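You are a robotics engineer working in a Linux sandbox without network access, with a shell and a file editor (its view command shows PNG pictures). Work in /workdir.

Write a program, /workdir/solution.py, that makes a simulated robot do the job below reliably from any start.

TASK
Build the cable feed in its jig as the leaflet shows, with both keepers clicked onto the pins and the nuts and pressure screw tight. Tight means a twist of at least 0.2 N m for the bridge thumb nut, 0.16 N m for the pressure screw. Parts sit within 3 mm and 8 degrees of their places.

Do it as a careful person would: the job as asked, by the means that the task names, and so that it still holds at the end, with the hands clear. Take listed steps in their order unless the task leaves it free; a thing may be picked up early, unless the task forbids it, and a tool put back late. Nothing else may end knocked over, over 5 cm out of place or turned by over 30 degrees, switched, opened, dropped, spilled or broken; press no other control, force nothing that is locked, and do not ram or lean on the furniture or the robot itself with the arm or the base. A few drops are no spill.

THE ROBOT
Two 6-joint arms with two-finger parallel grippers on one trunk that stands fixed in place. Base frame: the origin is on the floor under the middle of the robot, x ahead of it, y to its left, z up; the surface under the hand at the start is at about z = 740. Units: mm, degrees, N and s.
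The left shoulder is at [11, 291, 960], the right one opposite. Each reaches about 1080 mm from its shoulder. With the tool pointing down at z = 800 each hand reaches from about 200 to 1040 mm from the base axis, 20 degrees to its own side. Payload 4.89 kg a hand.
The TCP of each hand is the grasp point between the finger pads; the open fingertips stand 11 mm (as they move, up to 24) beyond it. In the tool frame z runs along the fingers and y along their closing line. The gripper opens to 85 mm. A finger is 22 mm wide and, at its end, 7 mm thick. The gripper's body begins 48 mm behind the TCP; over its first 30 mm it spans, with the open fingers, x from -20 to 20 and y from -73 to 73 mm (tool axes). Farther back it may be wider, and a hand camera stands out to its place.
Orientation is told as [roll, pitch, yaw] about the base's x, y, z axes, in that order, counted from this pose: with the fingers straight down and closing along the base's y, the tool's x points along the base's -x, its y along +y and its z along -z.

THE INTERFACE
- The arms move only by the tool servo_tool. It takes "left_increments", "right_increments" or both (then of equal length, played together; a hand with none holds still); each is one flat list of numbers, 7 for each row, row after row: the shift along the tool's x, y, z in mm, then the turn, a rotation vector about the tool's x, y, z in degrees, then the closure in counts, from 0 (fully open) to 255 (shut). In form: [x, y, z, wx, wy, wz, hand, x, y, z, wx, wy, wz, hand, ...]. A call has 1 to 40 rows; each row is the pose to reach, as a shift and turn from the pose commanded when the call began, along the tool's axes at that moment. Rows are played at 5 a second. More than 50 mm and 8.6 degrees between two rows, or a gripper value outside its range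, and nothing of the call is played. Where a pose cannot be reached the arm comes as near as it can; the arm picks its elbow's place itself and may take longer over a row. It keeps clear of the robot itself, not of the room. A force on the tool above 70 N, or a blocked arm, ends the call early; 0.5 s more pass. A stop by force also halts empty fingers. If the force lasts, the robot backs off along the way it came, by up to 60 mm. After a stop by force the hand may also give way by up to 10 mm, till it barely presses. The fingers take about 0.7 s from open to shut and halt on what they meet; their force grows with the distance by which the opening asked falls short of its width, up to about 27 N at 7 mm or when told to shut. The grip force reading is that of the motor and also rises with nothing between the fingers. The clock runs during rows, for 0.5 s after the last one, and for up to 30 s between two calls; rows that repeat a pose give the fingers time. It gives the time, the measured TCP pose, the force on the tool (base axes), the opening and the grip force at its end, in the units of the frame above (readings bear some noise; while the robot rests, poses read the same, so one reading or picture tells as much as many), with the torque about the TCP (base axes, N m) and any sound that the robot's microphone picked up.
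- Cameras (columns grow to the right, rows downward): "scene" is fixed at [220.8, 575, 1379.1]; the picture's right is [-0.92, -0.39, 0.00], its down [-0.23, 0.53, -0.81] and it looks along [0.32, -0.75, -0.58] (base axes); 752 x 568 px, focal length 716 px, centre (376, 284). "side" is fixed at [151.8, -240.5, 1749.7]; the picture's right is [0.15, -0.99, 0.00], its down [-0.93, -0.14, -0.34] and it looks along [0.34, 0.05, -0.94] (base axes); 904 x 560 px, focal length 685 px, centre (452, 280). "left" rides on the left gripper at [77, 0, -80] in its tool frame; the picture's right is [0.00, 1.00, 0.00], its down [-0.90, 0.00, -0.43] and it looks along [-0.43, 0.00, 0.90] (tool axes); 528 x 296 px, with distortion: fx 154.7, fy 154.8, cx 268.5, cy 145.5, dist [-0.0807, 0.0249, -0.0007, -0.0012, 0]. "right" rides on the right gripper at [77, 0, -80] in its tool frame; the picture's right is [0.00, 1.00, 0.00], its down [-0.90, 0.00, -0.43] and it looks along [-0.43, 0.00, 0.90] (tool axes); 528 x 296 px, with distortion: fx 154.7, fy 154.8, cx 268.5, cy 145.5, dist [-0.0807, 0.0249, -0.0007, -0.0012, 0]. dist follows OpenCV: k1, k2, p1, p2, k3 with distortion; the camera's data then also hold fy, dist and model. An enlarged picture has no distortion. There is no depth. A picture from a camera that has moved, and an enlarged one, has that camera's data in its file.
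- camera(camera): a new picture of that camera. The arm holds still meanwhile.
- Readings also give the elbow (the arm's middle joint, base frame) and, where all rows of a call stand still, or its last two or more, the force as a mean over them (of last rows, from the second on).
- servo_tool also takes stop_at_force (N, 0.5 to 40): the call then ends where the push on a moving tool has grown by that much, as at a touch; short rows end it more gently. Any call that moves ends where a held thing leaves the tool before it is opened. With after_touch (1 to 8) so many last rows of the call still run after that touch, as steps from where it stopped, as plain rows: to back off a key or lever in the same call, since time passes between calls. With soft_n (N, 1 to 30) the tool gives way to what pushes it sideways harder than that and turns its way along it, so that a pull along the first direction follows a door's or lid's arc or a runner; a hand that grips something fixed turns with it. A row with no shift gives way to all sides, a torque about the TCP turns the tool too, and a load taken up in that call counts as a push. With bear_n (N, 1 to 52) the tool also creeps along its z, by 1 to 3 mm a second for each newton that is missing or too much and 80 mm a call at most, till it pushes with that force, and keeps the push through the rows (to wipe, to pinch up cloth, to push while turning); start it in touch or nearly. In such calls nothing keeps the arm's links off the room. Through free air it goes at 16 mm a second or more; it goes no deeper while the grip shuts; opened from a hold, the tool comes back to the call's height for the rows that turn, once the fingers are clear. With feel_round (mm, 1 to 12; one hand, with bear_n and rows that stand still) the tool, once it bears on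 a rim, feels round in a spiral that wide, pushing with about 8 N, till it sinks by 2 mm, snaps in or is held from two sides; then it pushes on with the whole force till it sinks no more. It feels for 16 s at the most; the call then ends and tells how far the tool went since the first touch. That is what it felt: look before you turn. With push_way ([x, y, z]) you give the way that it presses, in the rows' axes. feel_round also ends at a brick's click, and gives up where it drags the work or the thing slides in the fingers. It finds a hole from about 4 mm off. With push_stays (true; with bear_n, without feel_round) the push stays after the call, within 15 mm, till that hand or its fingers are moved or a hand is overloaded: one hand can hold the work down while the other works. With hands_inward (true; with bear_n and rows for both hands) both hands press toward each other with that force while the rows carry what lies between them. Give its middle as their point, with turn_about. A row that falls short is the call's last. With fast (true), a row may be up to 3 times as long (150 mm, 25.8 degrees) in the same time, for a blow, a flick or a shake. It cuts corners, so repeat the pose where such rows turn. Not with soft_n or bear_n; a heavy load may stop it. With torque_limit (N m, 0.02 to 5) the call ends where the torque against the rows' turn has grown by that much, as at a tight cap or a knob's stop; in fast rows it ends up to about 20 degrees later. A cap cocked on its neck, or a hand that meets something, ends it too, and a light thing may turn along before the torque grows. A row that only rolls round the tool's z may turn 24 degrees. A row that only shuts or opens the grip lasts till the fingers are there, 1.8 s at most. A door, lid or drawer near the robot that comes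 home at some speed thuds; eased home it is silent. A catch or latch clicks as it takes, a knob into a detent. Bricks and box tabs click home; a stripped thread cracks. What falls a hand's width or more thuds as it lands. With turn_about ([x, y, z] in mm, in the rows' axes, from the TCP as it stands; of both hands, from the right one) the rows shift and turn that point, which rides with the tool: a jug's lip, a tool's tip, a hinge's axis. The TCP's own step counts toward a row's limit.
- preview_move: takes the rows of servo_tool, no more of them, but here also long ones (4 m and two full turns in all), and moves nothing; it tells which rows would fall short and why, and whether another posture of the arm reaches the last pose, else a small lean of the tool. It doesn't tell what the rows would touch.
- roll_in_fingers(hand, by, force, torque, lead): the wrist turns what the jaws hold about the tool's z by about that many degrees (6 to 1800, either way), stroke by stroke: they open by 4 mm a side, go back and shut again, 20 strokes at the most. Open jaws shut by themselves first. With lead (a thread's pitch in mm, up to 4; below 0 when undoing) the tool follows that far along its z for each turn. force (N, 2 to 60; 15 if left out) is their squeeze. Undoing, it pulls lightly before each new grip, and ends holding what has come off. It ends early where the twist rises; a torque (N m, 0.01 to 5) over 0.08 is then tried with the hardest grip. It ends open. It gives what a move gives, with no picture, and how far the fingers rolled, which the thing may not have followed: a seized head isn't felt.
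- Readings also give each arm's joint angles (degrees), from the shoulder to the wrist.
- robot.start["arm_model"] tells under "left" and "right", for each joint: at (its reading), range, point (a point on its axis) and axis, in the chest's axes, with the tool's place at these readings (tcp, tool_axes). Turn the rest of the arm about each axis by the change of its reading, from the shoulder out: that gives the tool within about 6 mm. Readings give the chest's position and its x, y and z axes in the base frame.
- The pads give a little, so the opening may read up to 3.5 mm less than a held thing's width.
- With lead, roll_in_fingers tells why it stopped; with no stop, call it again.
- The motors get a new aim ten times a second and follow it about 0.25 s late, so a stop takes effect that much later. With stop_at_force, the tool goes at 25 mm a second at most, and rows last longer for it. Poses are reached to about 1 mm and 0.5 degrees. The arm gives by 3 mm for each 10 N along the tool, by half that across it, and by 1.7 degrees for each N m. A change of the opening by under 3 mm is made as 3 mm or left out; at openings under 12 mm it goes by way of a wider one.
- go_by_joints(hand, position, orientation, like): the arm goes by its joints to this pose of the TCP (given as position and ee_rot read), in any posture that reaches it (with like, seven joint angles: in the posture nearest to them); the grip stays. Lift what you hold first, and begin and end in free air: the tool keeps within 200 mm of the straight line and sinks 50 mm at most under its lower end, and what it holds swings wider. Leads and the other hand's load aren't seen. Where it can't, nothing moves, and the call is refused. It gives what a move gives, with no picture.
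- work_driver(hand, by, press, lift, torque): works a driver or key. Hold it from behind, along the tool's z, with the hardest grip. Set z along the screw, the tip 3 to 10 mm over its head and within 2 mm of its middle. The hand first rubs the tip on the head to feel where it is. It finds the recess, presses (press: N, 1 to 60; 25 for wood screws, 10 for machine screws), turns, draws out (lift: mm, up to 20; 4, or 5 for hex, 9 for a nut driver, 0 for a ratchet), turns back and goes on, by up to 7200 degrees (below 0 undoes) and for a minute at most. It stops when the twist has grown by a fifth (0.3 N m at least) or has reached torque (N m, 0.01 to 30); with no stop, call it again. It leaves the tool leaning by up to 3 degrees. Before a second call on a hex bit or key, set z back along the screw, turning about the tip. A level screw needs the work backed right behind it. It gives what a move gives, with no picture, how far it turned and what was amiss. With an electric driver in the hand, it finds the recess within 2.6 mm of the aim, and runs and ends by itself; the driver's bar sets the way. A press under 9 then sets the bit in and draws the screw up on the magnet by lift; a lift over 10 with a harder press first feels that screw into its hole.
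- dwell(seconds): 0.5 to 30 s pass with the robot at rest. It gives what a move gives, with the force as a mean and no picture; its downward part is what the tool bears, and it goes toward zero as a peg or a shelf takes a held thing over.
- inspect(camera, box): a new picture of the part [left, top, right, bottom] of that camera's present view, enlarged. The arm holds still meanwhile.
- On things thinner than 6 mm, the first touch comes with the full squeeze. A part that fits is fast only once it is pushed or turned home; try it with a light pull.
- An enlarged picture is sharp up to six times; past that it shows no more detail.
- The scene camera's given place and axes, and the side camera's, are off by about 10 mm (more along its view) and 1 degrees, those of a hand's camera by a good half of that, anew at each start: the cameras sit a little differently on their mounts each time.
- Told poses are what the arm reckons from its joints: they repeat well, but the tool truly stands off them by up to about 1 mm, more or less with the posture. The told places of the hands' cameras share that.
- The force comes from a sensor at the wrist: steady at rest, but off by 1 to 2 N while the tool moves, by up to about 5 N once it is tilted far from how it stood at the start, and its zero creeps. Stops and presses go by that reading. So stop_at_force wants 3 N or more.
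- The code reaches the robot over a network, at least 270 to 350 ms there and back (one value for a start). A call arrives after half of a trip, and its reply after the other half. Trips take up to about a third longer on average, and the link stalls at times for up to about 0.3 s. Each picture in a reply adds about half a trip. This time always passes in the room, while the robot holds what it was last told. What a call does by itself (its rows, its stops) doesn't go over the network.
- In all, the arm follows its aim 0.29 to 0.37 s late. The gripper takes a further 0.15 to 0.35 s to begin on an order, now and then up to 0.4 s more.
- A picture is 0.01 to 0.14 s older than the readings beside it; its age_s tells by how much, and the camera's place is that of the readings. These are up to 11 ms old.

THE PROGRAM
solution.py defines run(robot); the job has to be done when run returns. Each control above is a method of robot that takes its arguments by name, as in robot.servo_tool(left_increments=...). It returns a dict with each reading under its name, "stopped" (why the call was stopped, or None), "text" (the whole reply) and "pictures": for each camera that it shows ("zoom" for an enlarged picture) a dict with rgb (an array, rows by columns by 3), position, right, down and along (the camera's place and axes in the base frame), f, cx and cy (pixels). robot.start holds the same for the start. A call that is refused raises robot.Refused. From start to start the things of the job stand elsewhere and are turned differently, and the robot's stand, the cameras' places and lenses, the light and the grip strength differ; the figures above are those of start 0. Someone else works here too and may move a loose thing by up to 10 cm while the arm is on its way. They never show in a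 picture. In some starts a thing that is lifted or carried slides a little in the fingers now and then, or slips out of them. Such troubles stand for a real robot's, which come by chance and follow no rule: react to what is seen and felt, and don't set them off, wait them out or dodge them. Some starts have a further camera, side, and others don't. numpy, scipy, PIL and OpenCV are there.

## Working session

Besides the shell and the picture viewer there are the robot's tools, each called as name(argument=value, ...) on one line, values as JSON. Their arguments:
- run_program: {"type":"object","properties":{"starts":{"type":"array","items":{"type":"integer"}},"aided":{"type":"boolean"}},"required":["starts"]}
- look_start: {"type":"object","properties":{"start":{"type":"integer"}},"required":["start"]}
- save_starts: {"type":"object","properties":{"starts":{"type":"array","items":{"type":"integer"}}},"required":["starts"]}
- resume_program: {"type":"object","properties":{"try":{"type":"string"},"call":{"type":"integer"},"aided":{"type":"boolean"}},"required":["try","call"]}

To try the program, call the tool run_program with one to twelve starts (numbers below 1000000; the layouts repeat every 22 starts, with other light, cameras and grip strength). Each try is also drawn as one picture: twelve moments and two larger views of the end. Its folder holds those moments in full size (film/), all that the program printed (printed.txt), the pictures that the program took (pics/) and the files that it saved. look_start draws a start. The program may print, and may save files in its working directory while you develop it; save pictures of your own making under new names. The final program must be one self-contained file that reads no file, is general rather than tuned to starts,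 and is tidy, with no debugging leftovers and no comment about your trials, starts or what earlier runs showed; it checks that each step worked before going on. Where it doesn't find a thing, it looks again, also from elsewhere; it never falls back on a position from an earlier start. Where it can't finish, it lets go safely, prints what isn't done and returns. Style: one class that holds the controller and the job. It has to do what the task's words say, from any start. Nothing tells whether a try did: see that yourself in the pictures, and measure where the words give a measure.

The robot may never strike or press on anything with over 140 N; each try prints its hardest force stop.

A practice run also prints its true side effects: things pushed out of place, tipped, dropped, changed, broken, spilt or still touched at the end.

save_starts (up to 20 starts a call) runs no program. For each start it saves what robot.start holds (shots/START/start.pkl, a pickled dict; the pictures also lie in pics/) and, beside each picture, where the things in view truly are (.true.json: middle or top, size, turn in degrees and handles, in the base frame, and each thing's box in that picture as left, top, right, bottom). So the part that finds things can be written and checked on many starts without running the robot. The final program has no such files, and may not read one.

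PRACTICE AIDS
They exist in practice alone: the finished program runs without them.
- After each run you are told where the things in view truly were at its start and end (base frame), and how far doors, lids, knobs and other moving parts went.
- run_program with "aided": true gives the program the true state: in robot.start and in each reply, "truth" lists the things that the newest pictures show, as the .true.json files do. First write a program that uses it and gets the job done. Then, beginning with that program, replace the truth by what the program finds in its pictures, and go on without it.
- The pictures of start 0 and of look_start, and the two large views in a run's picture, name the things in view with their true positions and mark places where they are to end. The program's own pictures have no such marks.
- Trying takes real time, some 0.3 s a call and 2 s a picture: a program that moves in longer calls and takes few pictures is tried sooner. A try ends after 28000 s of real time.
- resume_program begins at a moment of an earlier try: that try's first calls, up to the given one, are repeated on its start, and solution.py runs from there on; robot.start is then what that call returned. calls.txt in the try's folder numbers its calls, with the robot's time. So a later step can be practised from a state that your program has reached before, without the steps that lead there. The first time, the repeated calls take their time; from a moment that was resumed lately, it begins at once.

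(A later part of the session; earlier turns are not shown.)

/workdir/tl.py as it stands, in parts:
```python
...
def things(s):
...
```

```bash
cd /workdir && cat src/c_edges.py && cat dev/base0.py && cat dev/dims.py && cat tl.py mont.py
```

```text
# ---------------------------------------------------------------- fitting shapes to pictures

def project(view, points):
    """Pixels of points given in the camera's frame."""
    return view.centre + view.f * points[..., :2] / np.maximum(points[..., 2:], 1.0)


def sample(image, pixels):
    pixels = pixels.astype(np.float32)
    return cv2.remap(image, pixels[..., 0], pixels[..., 1], cv2.INTER_LINEAR, borderMode=cv2.BORDER_REPLICATE)


def seen_edges(view, body, T, screens=()):
    """The edge points that show when T takes the body to the camera's frame.

    Screens are (shape, pose in the camera's frame) of whatever may stand in the way.
    Gives the points in the body's frame, their pixels, the normals there and the edges' foreshortening.
    """
    eye = inverse(T)[:3, 3]
    points, ways = contour(body, eye)
    ahead = carry(T, points)
    pixels = project(view, ahead)
    keep = (ahead[:, 2] > 15) & (pixels > 3).all(1) & (pixels < view.size - 4).all(1)
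    keep[keep] = open_to(body, points[keep], eye)
    for screen, place in screens:
        back = inverse(place)
        keep[keep] = open_to(screen, carry(back, ahead[keep]), back[:3, 3], -0.05)
    tangent = project(view, carry(T, points[keep] + 0.1 * ways[keep])) - pixels[keep]
    length = np.linalg.norm(tangent, axis=1) * ahead[keep, 2] / (0.1 * view.f)
    return points[keep], pixels[keep], unit(tangent)[:, ::-1] * (1, -1), np.minimum(length, 1.0)


def contrast(view, pixels, normals, reach):
    """How strong an edge is at each whole pixel along each normal, from 0 to 1, and its raw slope."""
    steps = np.arange(-reach - 1, reach + 2)[None, :, None]
    along = (normals[:, ::-1] * (1, -1))[:, None]
    before, on, after = (sample(view.smooth, pixels[:, None] + steps * normals[:, None] + k * along)
                         for k in (-1.5, 0, 1.5))
    mean = (before + on + after) / 3
    slope = np.linalg.norm(mean[:, 2:] - mean[:, :-2], axis=2) / 2
    aslant = np.linalg.norm(after - before, axis=2)[:, 1:-1] / 3
    slope = np.maximum(slope - 0.7 * aslant, 0)
    return slope ** 2 / (slope ** 2 + EDGE_SLOPE ** 2), slope


def nearest_edges(view, pixels, normals, spread):
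    """Offset along each normal to the likeliest edge, and how much that edge is worth."""
    reach = int(min(2.2 * spread + 2, 45))
    strength, slope = contrast(view, pixels, normals, reach)
    left, mid, right = slope[:, :-2], slope[:, 1:-1], slope[:, 2:]
    peak = (mid >= left) & (mid > right)
    offsets = np.arange(1 - reach, reach) + np.clip((right - left) / (2 * (2 * mid - left - right) + 1e-9), -0.5, 0.5)
    worth = peak * strength[:, 1:-1] * np.exp(-0.5 * (offsets / spread) ** 2)
    best = np.arange(len(pixels)), (worth * (mid + 1e-6) ** 0.3).argmax(1)
    return offsets[best], worth[best]


def fit_edges(views, body, place, start, slack, spreads, screens=None):
    """Finds the numbers x for which place(x)[i] lays the body's edges on those in views[i].

    Slack holds the numbers' likely distances from zero; spreads (mm) are the widths of successive searches.
    Gives x, the share of the edges that was found, and the uncertainty of x.
    """
    x, slack = np.array(start, float), np.asarray(slack, float)
    found, normal = 0.0, np.diag(slack ** -2.0)
    for spread in spreads:
        poses = place(x)
        moved = [place(x + 1e-3 * step) for step in np.eye(len(x))]
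        slopes, misses, worths, scales, shown = [], [], [], [], []
        for i, view in enumerate(views):
            points, pixels, normals, length = seen_edges(view, body, poses[i], screens[i] if screens else ())
            if len(points) < 5:
                continue
            grain = np.median(carry(poses[i], points)[:, 2]) / view.f
            width = max(spread / grain, 1.2)
            offsets, worth = nearest_edges(view, pixels, normals, width)
            others = np.array([m[i] for m in moved])
            ahead = points @ others[:, :3, :3].transpose(0, 2, 1) + others[:, None, :3, 3]
            slopes.append(((project(view, ahead) - pixels) * normals).sum(2).T * 1e3 * grain)
            misses.append(offsets * grain)
            worths.append(worth * length)
            scales.append(np.full(len(points), 0.5 * width * grain))
            shown.append(length)
        if not slopes:
            return x, 0.0, slack
        J, miss, worth, scale = map(np.concatenate, (slopes, misses, worths, scales))
        step = np.zeros(len(x))
        for _ in range(5):
            weight = worth / (1 + ((miss - J @ step) / scale) ** 2) / (3 * scale) ** 2 * min(body.step, 3) / 3
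            normal = J.T @ (weight[:, None] * J) + np.diag(slack ** -2.0)
            step = np.linalg.solve(normal, J.T @ (weight * miss) - x / slack ** 2)
        x = x + step
        found = worth.sum() / np.concatenate(shown).sum()
    return x, float(found), np.sqrt(np.diag(np.linalg.inv(normal)))


EDGE_SLOPE = 0.02


def make_view(picture):
    """A picture with its told camera pose and the smoothed logarithm of its colours."""
    u, _, vt = np.linalg.svd(np.stack([picture["right"], picture["down"], picture["along"]], 1))
    rgb = np.asarray(picture["rgb"])
    return Record(rgb=rgb, told=pose(picture["position"], u @ vt), f=float(picture["f"]),
                  centre=np.array([picture["cx"], picture["cy"]]) - 0.5, size=np.array(rgb.shape[1::-1]),
                  smooth=np.log(cv2.GaussianBlur(rgb.astype(np.float32), (0, 0), 0.8) + 25))
import numpy as np, cv2, pickle, time
from scipy.spatial.transform import Rotation as Rot
R0=np.diag([-1.,1,-1])
def rpy(r,p,y): return Rot.from_euler('xyz',[r,p,y],degrees=True).as_matrix()@R0
class B:
    def __init__(s,robot):
        s.r=robot; s.last=robot.start; s.g={'left':0,'right':0}; s.n=0
    def pose(s,h):
        return np.array(s.last[h+'_position'],float), rpy(*s.last[h+'_ee_rot'])
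    def move(s,h,p,R=None,g=None,step=45,**kw):
        p0,Ra=s.pose(h)
        if R is None:R=Ra
        if g is not None: s.g[h]=g
        d=Ra.T@(np.array(p,float)-p0); w=Rot.from_matrix(Ra.T@R).as_rotvec(degrees=True)
        n=int(max(1,np.ceil(np.linalg.norm(d)/step),np.ceil(np.linalg.norm(w)/8)))
        rows=[]
        for i in range(1,n+1): rows+=list(d*i/n)+list(w*i/n)+[s.g[h]]
        s.last=s.r.servo_tool(**{h+'_increments':[float(x) for x in rows]},**kw)
        return s.last
    def zoom(s,c,box,name):
        o=s.r.inspect(camera=c,box=[int(b) for b in box]); p=o['pictures']['zoom']
        cv2.imwrite(name+'.png',p['rgb'][:,:,::-1]); pickle.dump((p,{k:v for k,v in s.last.items() if k!='pictures'}),open(name+'.pkl','wb'))
        return o
    def campose(s,h):
        p,R=s.pose(h)
        a=np.array([-0.43,0,0.9028]);a/=np.linalg.norm(a); r=np.array([0,1.,0]); d=np.cross(a,r)
        return p+R@np.array([77,0,-80.]), R@np.stack([r,d,a],1)
    def zoomat(s,h,P,z,name):
        c,Rc=s.campose(h); pic=s.r.start['pictures'][h]
        q=Rc.T@(np.array(P,float)-c); x,y=q[:2]/q[2]; r2=x*x+y*y; k=pic['dist']; f=1+k[0]*r2+k[1]*r2*r2
        u=pic['cx']+pic['f']*x*f; v=pic['cy']+pic['f']*y*f
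        w,hh=264/z,148/z
        u=np.clip(u,w,528-w); v=np.clip(v,hh,296-hh)
        return s.zoom(h,[u-w,v-hh,u+w,v+hh],name)
    def view(s,h,P,az,el,dist,z,name,off=0):
        # camera looks at P from azimuth az (tool yaw), tool pitch el
        R=rpy(0,el,az)
        a=R@np.array([-0.43,0,0.9028]); a=Rot.from_rotvec(R[:,1]*off,degrees=True).apply(a)
        c=np.array(P,float)-a*dist
        s.move(h,c-R@np.array([77,0,-80.]),R)
        return s.zoomat(h,P,z,name)
import sys,pickle,glob
exec(open('src/a_geom.py').read()); exec(open('src/c_edges.py').read())
def loadv(f):
    p,l=pickle.load(open(f,'rb')); v=make_view(p); v.name=f.split('/')[-1][:-4]; v.last=l; return v
def draw(v,body,T,screens=(),im=None,col=(0,255,0),s=1):
    if im is None: im=cv2.resize(v.rgb[:,:,::-1].copy(),None,fx=s,fy=s,interpolation=cv2.INTER_CUBIC)
    _,px,_,_=seen_edges(v,body,T,screens)
    for p in px:
        q=((p+.5)*s-.5).round().astype(int); im[q[1],q[0]]=col
        if s>1: im[q[1]+1,q[0]]=col;im[q[1],q[0]+1]=col;im[q[1]+1,q[0]+1]=col
    return im
def tile(ims,cols,out='pics/m.png'):
    h=max(i.shape[0] for i in ims);w=max(i.shape[1] for i in ims)
    ims=[np.pad(i,((0,h-i.shape[0]),(0,w-i.shape[1]),(0,0))) for i in ims]
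    while len(ims)%cols: ims.append(np.zeros_like(ims[0]))
    cv2.imwrite(out,np.vstack([np.hstack(ims[i:i+cols]) for i in range(0,len(ims),cols)]))
def fit_dims(views,build,D,place,x0,slack,spreads,fixed=(),screens=None,dslack=1.5,intr=False):
    """joint fit of dims D (dict) and pose numbers"""
    keys=[k for k in D if k not in fixed]; D=dict(D); D0=dict(D); x=np.array(x0,float); slack=np.array(slack,float); e=np.zeros(3)
    for spread in spreads:
        body=shape(build(Record(**D))); bodies=[shape(build(Record(**{**D,k:D[k]+1e-4}))) for k in keys]
        poses=place(x); moved=[place(x+1e-3*s) for s in np.eye(len(x))]
        Js,ms,ws,ss=[],[],[],[]
        for i,v in enumerate(views):
            T=poses[i]; eye=inverse(T)[:3,3]
            pts,px,nr,ln=seen_edges(v,body,T,screens[i] if screens else ())
            if len(pts)<5: continue
            allp,_=contour(body,eye)
            from scipy.spatial import cKDTree
            idx=cKDTree(allp).query(pts)[1]
            grain=np.median(carry(T,pts)[:,2])/v.f; width=max(spread/grain,1.2)
            off,w=nearest_edges(v,px,nr,width)
            cols=[((project(v,carry(m[i],pts))-px)*nr).sum(1)*1e3 for m in moved]
            for b in bodies:
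                ap=contour(b,eye)[0]
                cols.append(((project(v,carry(T,ap[idx]))-px)*nr).sum(1)*1e4 if len(ap)==len(allp) else np.zeros(len(pts)))
            cols+=[nr[:,0],nr[:,1],((px-v.centre)*nr).sum(1)*.01]
            Js.append(np.array(cols).T*grain); ms.append(off*grain); ws.append(w*ln); ss.append(np.full(len(pts),.5*width*grain))
        J,m,w,sc=map(np.concatenate,(Js,ms,ws,ss))
        cur=np.r_[x,[D[k]-D0[k] for k in keys],e]; sl=np.r_[slack,[dslack]*len(keys),[1 if intr else 1e-6]*3]; st=np.zeros(len(cur))
        for _ in range(5):
            wt=w/(1+((m-J@st)/sc)**2)/(3*sc)**2*.5
            N=J.T@(wt[:,None]*J)+np.diag(sl**-2.); st=np.linalg.solve(N,J.T@(wt*m)-cur/sl**2)
        x=x+st[:len(x)]
        for k,d in zip(keys,st[len(x):]): D[k]+=d
        e=e+st[-3:]
        for v in views: v.centre=v.centre+st[-3:-1]; v.f*=1+.01*st[-1]
    sd=np.sqrt(np.diag(np.linalg.inv(N)))
    print(' '.join(f'{k}={D[k]:.2f}'+('?' if s>.15 else '') for k,s in zip(keys,sd[len(x):])),'intr',e.round(2),'found',w.mean().round(2),'rms',np.sqrt((w*m*m).sum()/w.sum()).round(3))
    return x,D
def jig(d):
    it=bulk(-d.fx,d.fx,-d.fy,d.fy,0,d.fz)+oblong(-d.fx,d.fx,-d.fy,d.fy,d.fz)+bulk(-d.bx,d.bx,-d.by,d.by,0,d.bz)+oblong(-d.bx,d.bx,-d.by,d.by,d.bz)
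    for sx in(-1,1):
        for sy in(-1,1):
            it+=ring(d.sr,(sx*d.sx,sy*d.sy,d.sz))
            it+=bulk(sx*d.wi,sx*d.wo,sy*d.ny,sy*d.wy,0,d.wz)
            it+=loop(*[(sx*a,sy*b,d.wz) for a,b in[(d.wi,d.wy),(d.wo,d.wy),(d.wo,d.ny),(d.so,d.ny),(d.so,d.sly),(d.si,d.sly),(d.si,d.ny),(d.wi,d.ny)]])
            it+=line((sx*d.wo,sy*d.wy,d.bz),(sx*d.wo,sy*d.wy,d.wz))
            for x in(d.wi,d.wo): it+=ring(d.hr,(sx*x,sy*d.hy,d.hz),0)+line((sx*x,sy*d.ny,d.nz),(sx*x,sy*d.ny,d.wz))
        it+=bulk(sx*d.wi,sx*d.wo,-d.wy,d.wy,0,d.nz)
        for x in(d.wi,d.wo,d.si,d.so): it+=line((sx*x,-d.ny,d.nz),(sx*x,d.ny,d.nz))
    for sy in(-1,1):
        it+=rod(d.pr,d.bz,d.pz,(0,sy*d.py,0))+rod(d.tr,d.pz,d.tz-1,(0,sy*d.py,0),rims=(0,0))+ring(d.ttr,(0,sy*d.py,d.tz))
        it+=bulk(-d.wi,d.wi,sy*d.ei,sy*d.eo,0,d.ez)+line((-10,sy*d.ei,d.ez),(10,sy*d.ei,d.ez))+line((-10,sy*d.eo,d.ez),(10,sy*d.eo,d.ez))+line((-10,sy*d.my,d.mz),(10,sy*d.my,d.mz))
        for s in(-1,1):
            a,b=sy*d.hy+s*d.ki,sy*d.hy+s*d.ko
            it+=bulk(d.wo,d.kx,a,b,0,d.kz)+oblong(d.wo,d.kx,a,b,d.kz)+line((d.kx,a,d.kf),(d.kx,a,d.kz))+line((d.kx,b,d.bz),(d.kx,b,d.kz))
        it+=bulk(d.wo,d.kx,sy*d.hy-d.ki,sy*d.hy+d.ki,0,d.kf)+line((d.kx,sy*d.hy-d.ki,d.kf),(d.kx,sy*d.hy+d.ki,d.kf))
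    it+=bulk(-d.wi,d.wi,-d.my,d.my,0,d.mz)
    it+=loop((-d.wo,-d.ly,d.l0),(-d.wo,d.ly,d.l0),(-d.wo,d.ly,d.l1),(-d.wo,-d.ly,d.l1))
    return it
JD=dict(fx=43,fy=79,fz=8,bx=33.5,by=69.5,bz=10,sr=2.8,sx=39,sy=75,sz=8.5,wi=10.6,wo=24.2,ny=9,wy=45.5,wz=44,so=20.6,si=14.2,sly=14.3,hr=4.5,hy=21,hz=31,nz=37,pr=5,pz=105,py=57,tr=4,tz=130,ttr=3,ei=39.5,eo=45.5,ez=31,my=2.5,mz=31,ki=10.5,ko=13.3,kx=30.5,kz=34,kf=21,ly=25,l0=12,l1=21)
if __name__=='__main__':
    V=[loadv(f) for f in sorted(glob.glob('runs/006_start0/k0[0-9]?.pkl')+glob.glob('runs/006_start0/k1[012]?.pkl')+glob.glob('runs/005_start0/j*[ab].pkl'))]
    grp=sorted(set(v.name[:3] for v in V)); G=[grp.index(v.name[:3]) for v in V]
    def place(x):
        J=pose((560.3,-105.4,757))@nudge(x[6:12]); C=nudge(x[:6])
        E=[nudge(x[12+6*g:18+6*g]) for g in range(len(grp))]
        return [inverse(v.told@C@E[g])@J for v,g in zip(V,G)]
    x0=np.r_[[-.5,1.8,8,-.1,-.1,.55],np.zeros(6+6*len(grp))]
    sl=np.r_[[9]*3,[1]*3,[5]*3,[.01,.01,1],[.3,.3,.3,.08,.08,.08]*len(grp)]
    x,_,_=fit_edges(V,shape(jig(Record(**JD))),place,x0,sl,[1.5,1,.7,.5])
    x,D=fit_dims(V,jig,JD,place,x,sl,[.8,.6,.4,.3,.3,.25,.25],intr=True)
    print(x[:12].round(2)); E=x[12:].reshape(-1,6); print(E.std(0).round(2))
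    P=place(x); b=shape(jig(Record(**D)))
    tile([draw(v,b,P[i],s=1.5) for i,v in enumerate(V) if v.name in('k01b','k05b','k09b','k07b','j11a','k09a')],2)
    pickle.dump((x[:12],D),open('dev/jigfit.pkl','wb'))
import json,glob,sys
def things(s):
    T={}
    for f in glob.glob(f'shots/{s}/pics/*.true.json'):
        d=json.load(open(f))
        for t in d['things']:
            T[(t['name'],tuple(t['centre']))]=t
        for k in d:
            if k not in('things','time_s'): print(k,d[k])
    return [T[k] for k in sorted(T)]
if __name__=='__main__':
  for s in sys.argv[1:]:
    print('start',s)
    for t in things(s):
        print('  ',{k:v for k,v in t.items() if k!='box'})
import cv2,sys,numpy as np,glob
def mont(files,cols,out='pics/m.png',scale=1.0,label=True):
    ims=[cv2.imread(f) for f in files]
    ims=[cv2.resize(i,None,fx=scale,fy=scale,interpolation=cv2.INTER_CUBIC if scale>1 else cv2.INTER_AREA) for i in ims]
    h=max(i.shape[0] for i in ims);w=max(i.shape[1] for i in ims)
    rows=(len(ims)+cols-1)//cols
    M=np.zeros((rows*h,cols*w,3),np.uint8)
    for k,(i,f) in enumerate(zip(ims,files)):
        if label: cv2.putText(i,f.split('/')[-1][:-4],(3,13),0,0.45,(0,0,255),1)
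        M[k//cols*h:k//cols*h+i.shape[0],k%cols*w:k%cols*w+i.shape[1]]=i
    cv2.imwrite(out,M)
if __name__=='__main__':
    mont(sys.argv[3:],int(sys.argv[1]),scale=float(sys.argv[2]))
```

```bash
cd /workdir && cat solution.py | sed -n 1,200p | tail -60; cat dev/dims2.py; ls runs runs/*/ | head -150; python3 tl.py 0
```

```text
        first = np.where((near < far) & (far > 0), near, np.inf).min(1)
    for radius, centre, axis, half in body.rods:
        o, (i, j) = origins - centre, ((axis + 1) % 3, (axis + 2) % 3)
        a = rays[:, i] ** 2 + rays[:, j] ** 2
        b = o[:, i] * rays[:, i] + o[:, j] * rays[:, j]
        square = b * b - a * (o[:, i] ** 2 + o[:, j] ** 2 - (radius + margin) ** 2)
        root = np.sqrt(np.maximum(square, 0))
        ends = (np.array([[-1], [1]]) * (half + margin) - o[:, axis]) / rays[:, axis]
        near, far = np.maximum((-b - root) / a, ends.min(0)), np.minimum((root - b) / a, ends.max(0))
        first = np.minimum(first, np.where((square > 0) & (near < far) & (far > 0), near, np.inf))
    return first


def distance(body, points):
    """Distance of each point from the body, below zero inside it."""
    result = np.full(len(points), np.inf)
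    if len(body.low):
        d = np.maximum(body.low - points[:, None], points[:, None] - body.high)
        result = (np.linalg.norm(np.maximum(d, 0), axis=2) + np.minimum(d.max(2), 0)).min(1)
    for radius, centre, axis, half in body.rods:
        o = points - centre
        a, b = np.hypot(o[:, (axis + 1) % 3], o[:, (axis + 2) % 3]) - radius, np.abs(o[:, axis]) - half
        result = np.minimum(result, np.hypot(np.maximum(a, 0), np.maximum(b, 0)) + np.minimum(np.maximum(a, b), 0))
    return result


def contour(body, eye):
    """The body's edges and the sides of its rods as they lie for an eye in the body's frame."""
    points, ways = [body.points], [body.ways]
    for radius, centre, axis, half in body.rods:
        along = np.eye(3)[axis]
        across = (eye - centre) * (1 - along)
        away = np.linalg.norm(across)
        if away > 1.3 * radius:
            n = max(1, int(2 * half / body.step + 0.37))
            heights = np.outer(((np.arange(n) + 0.5) / n * 2 - 1) * half, along)
            u, share = across / away, radius / away
            v = np.cross(along, u) * np.sqrt(1 - share ** 2)
            points += [centre + heights + radius * (share * u + side * v) for side in (-1, 1)]
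            ways.append(np.tile(along, (2 * n, 1)))
    return np.vstack(points), np.vstack(ways)


def open_to(body, points, eye, margin=-0.12):
    """Which points the body does not hide from the eye."""
    return entry(body, points, eye - points, margin) > 1
import numpy as np, cv2, pickle, time
from scipy.spatial.transform import Rotation as Rot
R0=np.diag([-1.,1,-1])
def rpy(r,p,y): return Rot.from_euler('xyz',[r,p,y],degrees=True).as_matrix()@R0
class B:
    def __init__(s,robot):
        s.r=robot; s.last=robot.start; s.g={'left':0,'right':0}; s.n=0
    def pose(s,h):
        return np.array(s.last[h+'_position'],float), rpy(*s.last[h+'_ee_rot'])
    def move(s,h,p,R=None,g=None,step=45,**kw):
        p0,Ra=s.pose(h)
        if R is None:R=Ra
        if g is not None: s.g[h]=g
        d=Ra.T@(np.array(p,float)-p0); w=Rot.from_matrix(Ra.T@R).as_rotvec(degrees=True)
import sys; sys.path.insert(0,'dev')
from dims import *
C=nudge(pickle.load(open('dev/jigfit.pkl','rb'))[0][:6])
ALL={v.name:v for v in [loadv(f) for f in sorted(glob.glob('runs/006_start0/k*.pkl')+glob.glob('runs/005_start0/j*a.pkl'))]}
IM=[]
def go(name,names,build,D,T0,fixed=(),sl=(2,2,.5,.01,.01,3),spreads=(2,1.5,1,.7,.5,.4,.3,.3),show=1):
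    V=[ALL[n] for n in names.split()]
    def place(x): return [inverse(v.told@C@nudge(x[6+6*i:12+6*i]))@shifted(pose(T0[:3,3])@spin(x[3:6])@pose(R=T0[:3,:3]),x[:3]) for i,v in enumerate(V)]
    s=np.r_[sl,[.15,.15,.15,.04,.04,.04]*len(V)]
    x,_,_=fit_edges(V,shape(build(Record(**D))),place,np.zeros(len(s)),s,[2,1.5,1])
    print(name,end=': ')
    x,D=fit_dims(V,build,D,place,x,s,spreads[2:],fixed)
    print('    at',(T0[:3,3]+x[:3]-[559.9,-105.13,756.6]).round(2),x[3:6].round(1))
    P=place(x)
    for i in range(show):
        b=shape(build(Record(**D))); im=draw(V[i],b,P[i],s=2); px=seen_edges(V[i],b,P[i])[1]*2; lo=np.maximum(px.min(0)-15,0).astype(int); hi=(px.max(0)+15).astype(int)
        im=im[lo[1]:hi[1],lo[0]:hi[0]]; k=min(480/im.shape[1],360/im.shape[0]); IM.append(cv2.resize(im,None,fx=k,fy=k,interpolation=cv2.INTER_AREA if k<1 else cv2.INTER_CUBIC))
def faces(d,rs): return [q for s in(-1,1) for r in rs for q in ring(r,(0,0,s*d.h))]
go('roller','k44a k43a k45a',lambda d:rod(d.R,-d.h,d.h)+faces(d,(d.a,d.b,d.c)),dict(R=18,h=10,a=13.5,b=8.5,c=4.4),pose((658,68,775),swing(Z,turn(Z*141)@Y)),sl=(2,2,1,3,3,3))
go('top','k42a k41a k40a',lambda d:rod(d.R,-d.h,d.h)+faces(d,(d.a,d.b))+rod(d.c,-d.L,-d.h)+rod(d.c,d.h,d.L),dict(R=17.5,h=10,a=13,b=8,c=4,L=20),pose((661,-27,774.5),swing(Z,turn(Z*-2)@Y)),sl=(2,2,1,3,3,3))
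go('pin','k13a k14a k15a k16a j01a k01b',lambda d:rod(d.R,d.a,d.b)+rod(d.r,d.b,d.c,rims=(0,1))+rod(d.g,d.c,d.d,rims=(0,0))+rod(d.t,d.d,d.e)+ring(d.tr,(0,0,d.f)),dict(R=8,a=-38,b=-23,r=4,c=26,g=2.8,d=32,t=3.3,e=36,tr=2,f=38),pose((574,20,770),swing(Z,X)),fixed=('a',),sl=(2,2,1,.1,.1,1))
go('sleeve','j00a j01a j02a j03a j04a j06a k01b k09a',lambda d:rod(d.R,0,d.h)+ring(d.r,(0,0,d.h)),dict(R=10,h=54,r=5.6),pose((566,-208,756.6)),sl=(2,2,.01,.01,.01,.01))
go('bush','k38a k37a k39a k31a k32a k33a',lambda d:rod(d.R,d.a,d.h)+rod(d.s,0,d.a,rims=(1,0))+ring(d.r,(0,0,d.h)),dict(R=11,h=24,a=14,s=7,r=5.4),pose((573,-350,756.6)),sl=(2,2,.01,.01,.01,.01))
go('nut','k31a k32a k33a k35a k36a',lambda d:rod(d.R,0,d.h)+ring(d.r,(0,0,d.h)),dict(R=13,h=16,r=4.3),pose((530,-457,740)),sl=(9,9,.01,.01,.01,.01))
go('yoke','k26a k25a k27a',lambda d:block(-d.x,d.x,-d.y,d.y,0,d.h)+[q for s in(-1,1) for q in ring(d.r,(0,s*d.hy,d.h))+rod(d.dr,d.h,d.dz,(0,s*d.dy,0))+line(*[(s*a,b,d.h) for a,b in[(0,d.wy),(d.wx,d.wy),(d.wx,d.ny),(d.nx,d.ny),(d.nx,-d.ny),(d.wx,-d.ny),(d.wx,-d.wy),(0,-d.wy)]])+line((s*d.wx,-d.ny,d.nz),(s*d.wx,d.ny,d.nz))],dict(x=23,y=70,h=16,r=7.4,hy=57,dr=3,dz=23,dy=26,wx=11,wy=19,ny=4.4,nx=21,nz=8),pose((432,-225,756.6),turn(Z*27)),sl=(2,2,.01,.01,.01,3))
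go('bridge','k29a k28a k30a',lambda d:block(-d.x,d.x,-d.y,d.y,d.z0,d.h)+[q for s in(-1,1) for q in ring(d.r,(0,s*d.hy,d.h))]+rod(d.br,d.h,d.bz)+ring(d.cr,(0,0,d.bz)),dict(x=13,y=70,z0=6,h=18,r=4.4,hy=57,br=11,bz=20,cr=4.4),pose((645,-290,756.6)),sl=(2,2,.01,.01,.01,3))
go('keeper','k17a k16a k18a k21a',lambda d:block(-d.x,d.x,-d.y,d.y,d.z0,d.h)+block(-d.sx,d.sx,-d.sy,d.sy,0,d.sz),dict(x=2.5,y=10,z0=14,h=39,sx=7,sy=14.5,sz=10),pose((550,130,756.6)),sl=(2,2,.01,.01,.01,1))
go('guide','k20a k17a k18a k19a k21a',lambda d:block(-d.x,d.x,-d.y,d.y,0,d.h)+ring(d.r,(-d.x,0,d.hz),0)+ring(d.r,(d.x,0,d.hz),0)+block(-d.sx,d.sx,-d.sy,d.sy,0,d.sz),dict(x=3,y=14,h=34,r=9,hz=18,sx=7.5,sy=18.5,sz=10),pose((620,130,756.6)),sl=(2,2,.01,.01,.01,1))
tile(IM,4)
from ortho import ortho,stack
def ov(n):
    v=ALL[n];T=v.told@C; return dict(img=v.rgb,c=T[:3,3],R=T[:3,:3],f=v.f,cx=v.centre[0],cy=v.centre[1])
O=np.array([559.9,-105.13,756.6])
stack([[ortho(ov('k22a'),O+5*Z,Y,X,(90,290),(-125,-70),4),ortho(ov('k13a'),O+13*Z,Y,X,(105,195),(-30,55),4),ortho(ov('k31a'),O+44*Z,Y,X,(-330,-270),(-30,30),6)],
 [ortho(ov('k28a'),O+10*Z,Y,X,(-260,-100),(0,110),4),ortho(ov('k26a'),O+10*Z,Y,X,(-260,-100),(-60,50),4),ortho(ov('k32a'),O,Y,Z,(-330,-270),(-15,70),4)]],'pics/m2.png')
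cv2.imwrite('pics/m.png',np.vstack([np.pad(i,((0,0),(0,1920-i.shape[1]),(0,0))) for i in(cv2.imread('pics/m.png'),cv2.imread('pics/m2.png'))]))
runs:
003_start0
004_start10
005_start0
006_start0
007_start0
008_start0

runs/003_start0/:
calls.txt
film
film.png
full.png
pics
printed.txt
solution.py
z0.pkl
z0.png
z1.pkl
z1.png
z2.pkl
z2.png
z3.pkl
z3.png
z4.pkl
z4.png

runs/004_start10/:
calls.txt
film
film.png
l00.pkl
l00.png
l01.pkl
l01.png
l10.pkl
l10.png
l11.pkl
l11.png
l20.pkl
l20.png
l21.pkl
l21.png
pics
printed.txt
solution.py

runs/005_start0/:
calls.txt
film
film.png
j00a.pkl
j00a.png
j00b.pkl
j00b.png
j00c.pkl
j00c.png
j01a.pkl
j01a.png
j01b.pkl
j01b.png
j01c.pkl
j01c.png
j02a.pkl
j02a.png
j02b.pkl
j02b.png
j02c.pkl
j02c.png
j03a.pkl
j03a.png
j03b.pkl
j03b.png
j03c.pkl
j03c.png
j04a.pkl
j04a.png
j04b.pkl
j04b.png
j04c.pkl
j04c.png
j05a.pkl
j05a.png
j05b.pkl
j05b.png
j05c.pkl
j05c.png
j06a.pkl
j06a.png
j06b.pkl
j06b.png
j06c.pkl
j06c.png
j07a.pkl
j07a.png
j07b.pkl
j07b.png
j07c.pkl
j07c.png
j08a.pkl
j08a.png
j08b.pkl
j08b.png
j08c.pkl
j08c.png
j09a.pkl
j09a.png
j09b.pkl
j09b.png
j09c.pkl
j09c.png
j10a.pkl
j10a.png
j10b.pkl
j10b.png
j10c.pkl
j10c.png
j11a.pkl
j11a.png
j11b.pkl
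j11b.png
j11c.pkl
j11c.png
j12a.pkl
j12a.png
j12b.pkl
j12b.png
j12c.pkl
j12c.png
j13a.pkl
j13a.png
j13b.pkl
j13b.png
j13c.pkl
j13c.png
j14a.pkl
j14a.png
j14b.pkl
j14b.png
j14c.pkl
j14c.png
pics
printed.txt
solution.py

runs/006_start0/:
calls.txt
film
film.png
k00a.pkl
start 0
   {'name': 'axle pin', 'centre': [574.0, 20.0, 770.0], 'size': [16.0, 76.0, 16.0], 'yaw': -90.0, 'tilt': 0, 'foot_top_z': [762.0, 778.0]}
   {'name': 'axle pin', 'centre': [574.0, 70.0, 770.0], 'size': [16.0, 76.0, 16.0], 'yaw': -90.0, 'tilt': 0, 'foot_top_z': [762.0, 778.0]}
   {'name': 'bridge thumb nut', 'centre': [609.0, -434.0, 765.0], 'size': [26.0, 26.0, 16.0], 'yaw': -94.0, 'tilt': 0, 'foot_top_z': [757.0, 773.0]}
   {'name': 'cable guide', 'centre': [620.0, 130.0, 774.0], 'size': [28.0, 6.0, 34.0], 'yaw': -90.0, 'tilt': 0, 'foot_top_z': [757.0, 791.0]}
   {'name': 'cable guide', 'centre': [620.0, 188.0, 774.0], 'size': [28.0, 6.0, 34.0], 'yaw': -90.0, 'tilt': 0, 'foot_top_z': [757.0, 791.0]}
   {'name': 'feed bridge', 'centre': [645.0, -290.0, 770.0], 'size': [140.0, 26.0, 14.0], 'yaw': -90.0, 'tilt': 0, 'foot_top_z': [763.0, 777.0]}
   {'name': 'lower roller', 'centre': [379.0, 129.0, 758.0], 'size': [36.0, 20.0, 36.0], 'yaw': 63.0, 'tilt': 0, 'foot_top_z': [740.0, 776.0]}
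   {'name': 'lower roller', 'centre': [658.0, 68.0, 775.0], 'size': [36.0, 20.0, 36.0], 'yaw': 141.0, 'tilt': 12, 'foot_top_z': [754.0, 796.0]}
   {'name': 'pin keeper', 'centre': [550.0, 130.0, 776.0], 'size': [20.0, 5.0, 39.0], 'yaw': -90.0, 'tilt': 0, 'foot_top_z': [757.0, 796.0]}
   {'name': 'post bushing', 'centre': [573.0, -350.0, 769.0], 'size': [22.0, 22.0, 24.0], 'yaw': -21.0, 'tilt': 0, 'foot_top_z': [757.0, 781.0]}
   {'name': 'post bushing', 'centre': [733.0, -312.0, 752.0], 'size': [22.0, 22.0, 24.0], 'yaw': 82.0, 'tilt': 180, 'foot_top_z': [740.0, 764.0]}
   {'name': 'roller hood', 'centre': [458.0, -451.0, 762.0], 'size': [66.0, 32.0, 20.0], 'yaw': -65.0, 'tilt': 20, 'foot_top_z': [740.0, 784.0]}
   {'name': 'roller yoke', 'centre': [432.0, -225.0, 769.0], 'size': [140.0, 46.0, 24.0], 'yaw': 117.0, 'tilt': 0, 'foot_top_z': [757.0, 781.0]}
   {'name': 'spring sleeve', 'centre': [566.0, -208.0, 784.0], 'size': [20.0, 20.0, 54.0], 'yaw': 31.0, 'tilt': 0, 'foot_top_z': [757.0, 811.0]}
   {'name': 'spring sleeve', 'centre': [649.0, -160.0, 784.0], 'size': [20.0, 20.0, 54.0], 'yaw': 122.0, 'tilt': 0, 'foot_top_z': [757.0, 811.0]}
   {'name': 'top roller', 'centre': [661.0, -27.0, 775.0], 'size': [35.0, 40.0, 35.0], 'yaw': -2.0, 'tilt': 0, 'foot_top_z': [757.0, 792.0]}
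```

View /workdir/start0/pics/000_scene.png

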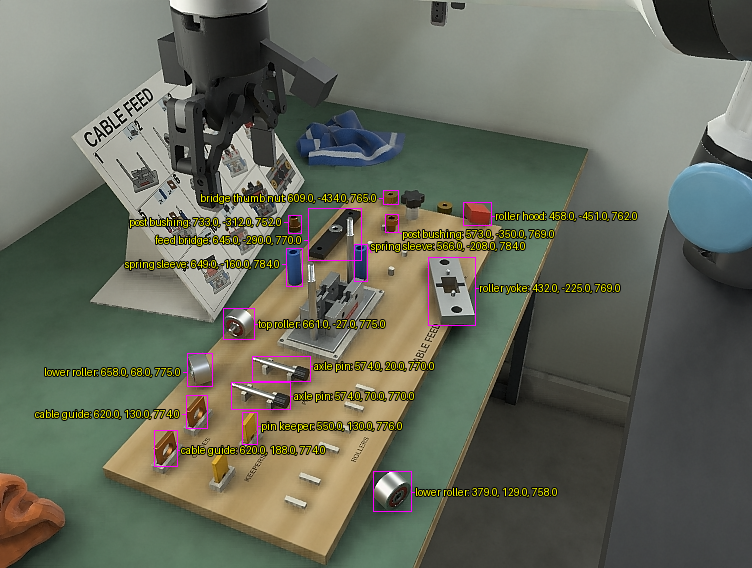

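View /workdir/start0/pics/000_side.png

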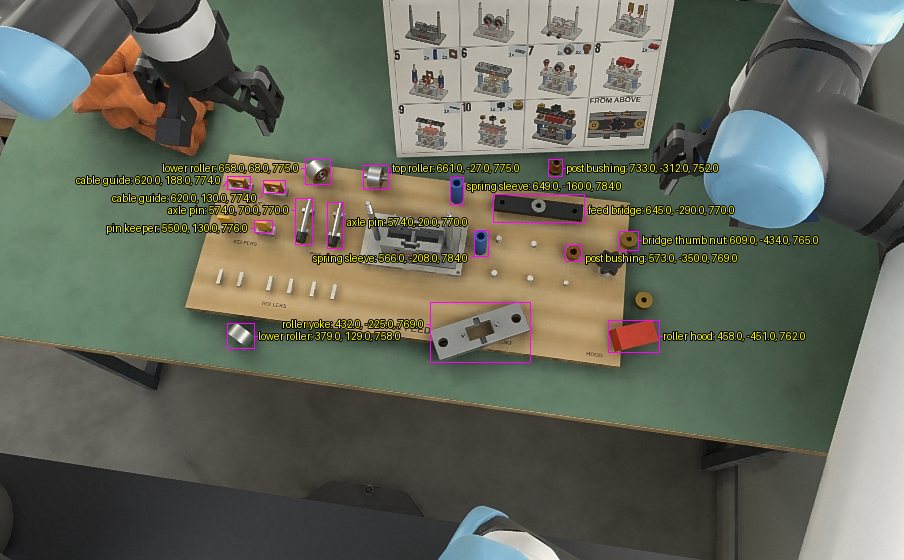

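```bash
cd /workdir && python3 mont.py 2 1.3 runs/003_start0/z1.png runs/003_start0/z2.png runs/003_start0/z3.png runs/003_start0/z4.png && cp pics/m.png pics/m1.png; python3 mont.py 3 1.1 runs/006_start0/k01b.png runs/006_start0/k05b.png runs/006_start0/k09b.png runs/006_start0/k07b.png runs/005_start0/j11a.png runs/006_start0/k09a.png; for s in $(seq 0 21); do python3 - <<E
from tl import things
import numpy as np
T=things($s)
b=[t for t in T if t['name']=='feed bridge'][0]['centre']
J=np.array([b[0]-85,b[1]+185,756.6])
print($s,J[:2],' '.join(f"{t['name'].split()[0][:2]}{t['name'].split()[-1][:3]}({t['centre'][0]-J[0]:.0f},{t['centre'][1]-J[1]:.0f},{t['centre'][2]-J[2]:.0f},y{t['yaw']:.0f},t{t['tilt']})" for t in T if t['name'] not in('axle pin','cable guide','pin keeper','feed bridge')))
E
done
```

```text
0 [ 560. -105.] brnut(49,-329,8,y-94,t0) lorol(-181,234,1,y63,t0) lorol(98,173,18,y141,t12) pobus(13,-245,12,y-21,t0) pobus(173,-207,-5,y82,t180) rohoo(-102,-346,5,y-65,t20) royok(-128,-120,12,y117,t0) spsle(6,-103,27,y31,t0) spsle(89,-55,27,y122,t0) torol(101,78,18,y-2,t0)
1 [610.  95.] brnut(-49,-250,8,y163,t0) lorol(-173,248,1,y-65,t0) lorol(-83,20,18,y12,t12) pobus(-52,-351,-5,y136,t0) pobus(80,-86,12,y136,t0) rohoo(-131,-347,0,y178,t36) royok(-93,-124,12,y-112,t0) spsle(37,-197,27,y44,t0) spsle(91,-299,27,y170,t0) torol(74,19,18,y-152,t0)
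2 [ 660. -105.] brnut(-121,-284,8,y131,t0) lorol(-181,202,1,y154,t0) lorol(-82,11,18,y27,t4) pobus(-110,-168,12,y24,t0) pobus(-63,-157,12,y4,t0) rohoo(-7,-368,-7,y138,t0) royok(-127,-62,12,y-15,t0) spsle(-31,-240,27,y13,t0) spsle(78,-63,27,y101,t0) torol(-189,120,1,y-4,t135)
3 [610.  45.] brnut(-53,-277,8,y-62,t0) lorol(-111,74,18,y118,t25) lorol(-74,237,18,y155,t34) pobus(-126,-203,12,y120,t0) pobus(-60,-180,12,y28,t0) rohoo(-126,-360,-7,y22,t0) royok(-123,-68,12,y13,t0) spsle(-129,-250,27,y-150,t0) spsle(-119,-146,27,y-92,t0) torol(118,202,18,y11,t0)
4 [510. -55.] brnut(-47,-196,8,y-5,t0) lorol(-134,232,18,y145,t2) lorol(-89,91,18,y-139,t28) pobus(81,-348,-5,y-167,t0) pobus(171,-152,-5,y-55,t180) rohoo(-87,-345,5,y-127,t20) royok(-103,-160,12,y-90,t0) spsle(58,-285,27,y-1,t0) spsle(103,-288,27,y-90,t0) torol(-188,167,1,y135,t0)
5 [660.  45.] brnut(-56,-288,8,y38,t0) lorol(114,71,18,y42,t11) lorol(152,287,-7,y-124,t90) pobus(-104,-317,12,y179,t0) pobus(-71,-355,-5,y10,t0) rohoo(27,-365,-7,y-31,t0) royok(-119,-183,12,y87,t0) spsle(-123,-52,27,y-81,t0) spsle(65,-58,27,y-167,t0) torol(-71,10,18,y-101,t0)
6 [460. -55.] brnut(-90,-55,8,y-39,t0) lorol(86,62,18,y-2,t5) lorol(156,204,-7,y-90,t90) pobus(-51,-279,12,y70,t0) pobus(94,-297,12,y26,t0) rohoo(90,-61,10,y129,t0) royok(-103,-160,12,y-90,t0) spsle(-49,-146,27,y-68,t0) spsle(37,-348,10,y-25,t0) torol(-170,274,1,y-165,t0)
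7 [510.  45.] brnut(-12,-364,-9,y-179,t0) lorol(-144,201,18,y-111,t11) lorol(154,144,-7,y134,t90) pobus(-68,-266,12,y78,t0) pobus(71,-77,12,y143,t0) rohoo(-85,-365,-7,y-135,t0) royok(-106,-139,12,y-60,t0) spsle(20,-223,27,y-122,t0) spsle(24,-153,27,y-134,t0) torol(-115,18,18,y166,t0)
8 [610. -55.] brnut(83,-64,8,y-113,t0) lorol(-121,9,18,y126,t31) lorol(76,49,18,y-94,t17) pobus(-128,-369,-5,y37,t0) pobus(-56,-246,12,y64,t0) rohoo(88,-326,10,y35,t0) royok(-125,-170,12,y-91,t0) spsle(-61,-286,27,y-102,t0) spsle(-52,-177,27,y65,t0) torol(-54,267,18,y4,t0)
9 [510. -55.] brnut(-123,-182,8,y-127,t0) lorol(-219,97,1,y-31,t170) lorol(153,146,-7,y97,t90) pobus(-79,-364,-5,y130,t0) pobus(6,-188,12,y-124,t0) rohoo(-88,-268,10,y100,t0) royok(-119,-79,12,y-62,t0) spsle(-14,-229,27,y177,t0) spsle(25,-358,10,y35,t0) torol(-170,193,1,y31,t54)
10 [460.  45.] brnut(-61,-326,8,y-5,t0) lorol(-177,166,1,y-38,t0) lorol(-174,29,1,y-61,t35) pobus(-85,-267,12,y176,t0) pobus(103,-59,12,y-157,t0) rohoo(83,-313,10,y53,t0) royok(-99,-99,12,y78,t0) spsle(-33,-130,27,y-90,t0) spsle(28,-110,27,y-139,t0) torol(112,63,18,y129,t0)
11 [ 510. -105.] brnut(56,-289,8,y16,t0) lorol(-189,294,1,y74,t0) lorol(95,201,18,y-178,t2) pobus(-27,-348,-5,y-76,t0) pobus(75,-375,-5,y-165,t180) rohoo(111,-57,10,y116,t0) royok(-95,-265,12,y-83,t0) spsle(-112,-136,27,y-126,t0) spsle(-96,-362,10,y-92,t0) torol(-123,80,18,y-52,t0)
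12 [660.  -5.] brnut(-34,-151,8,y-93,t0) lorol(-175,61,1,y-143,t0) lorol(-126,223,18,y-62,t13) pobus(59,-298,12,y-22,t0) pobus(86,-80,12,y-10,t0) rohoo(-69,-349,4,y-132,t19) royok(-103,-160,12,y-90,t0) spsle(-64,-52,27,y-173,t0) spsle(5,-364,10,y42,t0) torol(-190,166,1,y-145,t0)
13 [560.  -5.] brnut(-129,-226,8,y-45,t0) lorol(-140,185,18,y-31,t27) lorol(66,72,18,y-138,t7) pobus(-81,-213,12,y140,t0) pobus(171,-258,-5,y-41,t180) rohoo(-69,-339,7,y-126,t24) royok(-102,-88,12,y91,t0) spsle(-82,-257,27,y93,t0) spsle(-10,-216,27,y174,t0) torol(-187,66,1,y-155,t0)
14 [660.  45.] brnut(24,-159,8,y144,t0) lorol(-73,76,18,y-126,t12) lorol(144,43,-7,y-124,t90) pobus(73,-68,12,y89,t0) pobus(172,-209,-5,y17,t180) rohoo(-59,-351,-7,y177,t0) royok(-105,-115,12,y79,t0) spsle(-96,-301,27,y78,t0) spsle(81,-345,10,y54,t0) torol(107,266,18,y-74,t0)
15 [ 460. -105.] brnut(-33,-212,8,y127,t0) lorol(-173,81,1,y-14,t0) lorol(-121,213,18,y-30,t9) pobus(43,-113,12,y166,t0) pobus(87,-303,12,y-38,t0) rohoo(-75,-314,10,y158,t0) royok(-103,-160,12,y-90,t0) spsle(98,-79,27,y179,t0) spsle(148,-149,-7,y91,t90) torol(-146,316,18,y-50,t0)
16 [660.  45.] brnut(33,-168,8,y-102,t0) lorol(-182,71,1,y-64,t0) lorol(-117,304,18,y163,t11) pobus(-122,-378,-5,y48,t180) pobus(36,-225,12,y-104,t0) rohoo(58,-363,-7,y-92,t0) royok(-128,-106,12,y124,t0) spsle(-86,-248,27,y-46,t0) spsle(94,-65,27,y-146,t0) torol(-181,246,1,y57,t0)
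17 [510. -55.] brnut(-5,-127,8,y88,t0) lorol(-189,23,1,y-103,t0) lorol(63,38,18,y-30,t26) pobus(-77,-161,12,y143,t0) pobus(-34,-208,12,y-115,t0) rohoo(-121,-314,10,y118,t0) royok(-100,-58,12,y-81,t0) spsle(60,-365,10,y-65,t0) spsle(60,-79,27,y-70,t0) torol(116,227,18,y-123,t0)
18 [460.  -5.] brnut(13,-363,-9,y-169,t0) lorol(-117,26,18,y-128,t1) lorol(89,85,18,y48,t3) pobus(-33,-217,12,y-33,t0) pobus(61,-291,12,y-86,t0) rohoo(-98,-346,4,y-29,t23) royok(-129,-170,12,y67,t0) spsle(69,-342,10,y13,t0) spsle(147,-126,-7,y91,t90) torol(-146,273,18,y-165,t0)
19 [610.  45.] brnut(-80,-61,8,y-65,t0) lorol(-180,63,-7,y-119,t90) lorol(67,74,18,y60,t12) pobus(-44,-162,12,y30,t0) pobus(-32,-343,-7,y-6,t74) rohoo(-98,-275,10,y-179,t0) royok(-103,-160,12,y-90,t0) spsle(-4,-96,27,y149,t0) spsle(69,-287,27,y-45,t0) torol(-171,275,1,y45,t0)
20 [560.  -5.] brnut(52,-327,8,y176,t0) lorol(-187,88,1,y168,t0) lorol(-70,241,18,y128,t15) pobus(-20,-241,12,y52,t0) pobus(-16,-353,-5,y-145,t0) rohoo(-71,-358,2,y104,t16) royok(-103,-160,12,y-90,t0) spsle(-69,-57,27,y-99,t0) spsle(64,-72,27,y-51,t0) torol(-149,164,18,y45,t0)
21 [560. -55.] brnut(-98,-361,-9,y118,t0) lorol(-189,275,1,y-10,t0) lorol(110,198,18,y137,t20) pobus(-33,-185,12,y-90,t0) pobus(75,-296,12,y-131,t0) rohoo(24,-369,-7,y105,t0) royok(-126,-172,12,y-92,t0) spsle(-123,-61,27,y-145,t0) spsle(63,-73,27,y53,t0) torol(-139,5,18,y-178,t0)
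```

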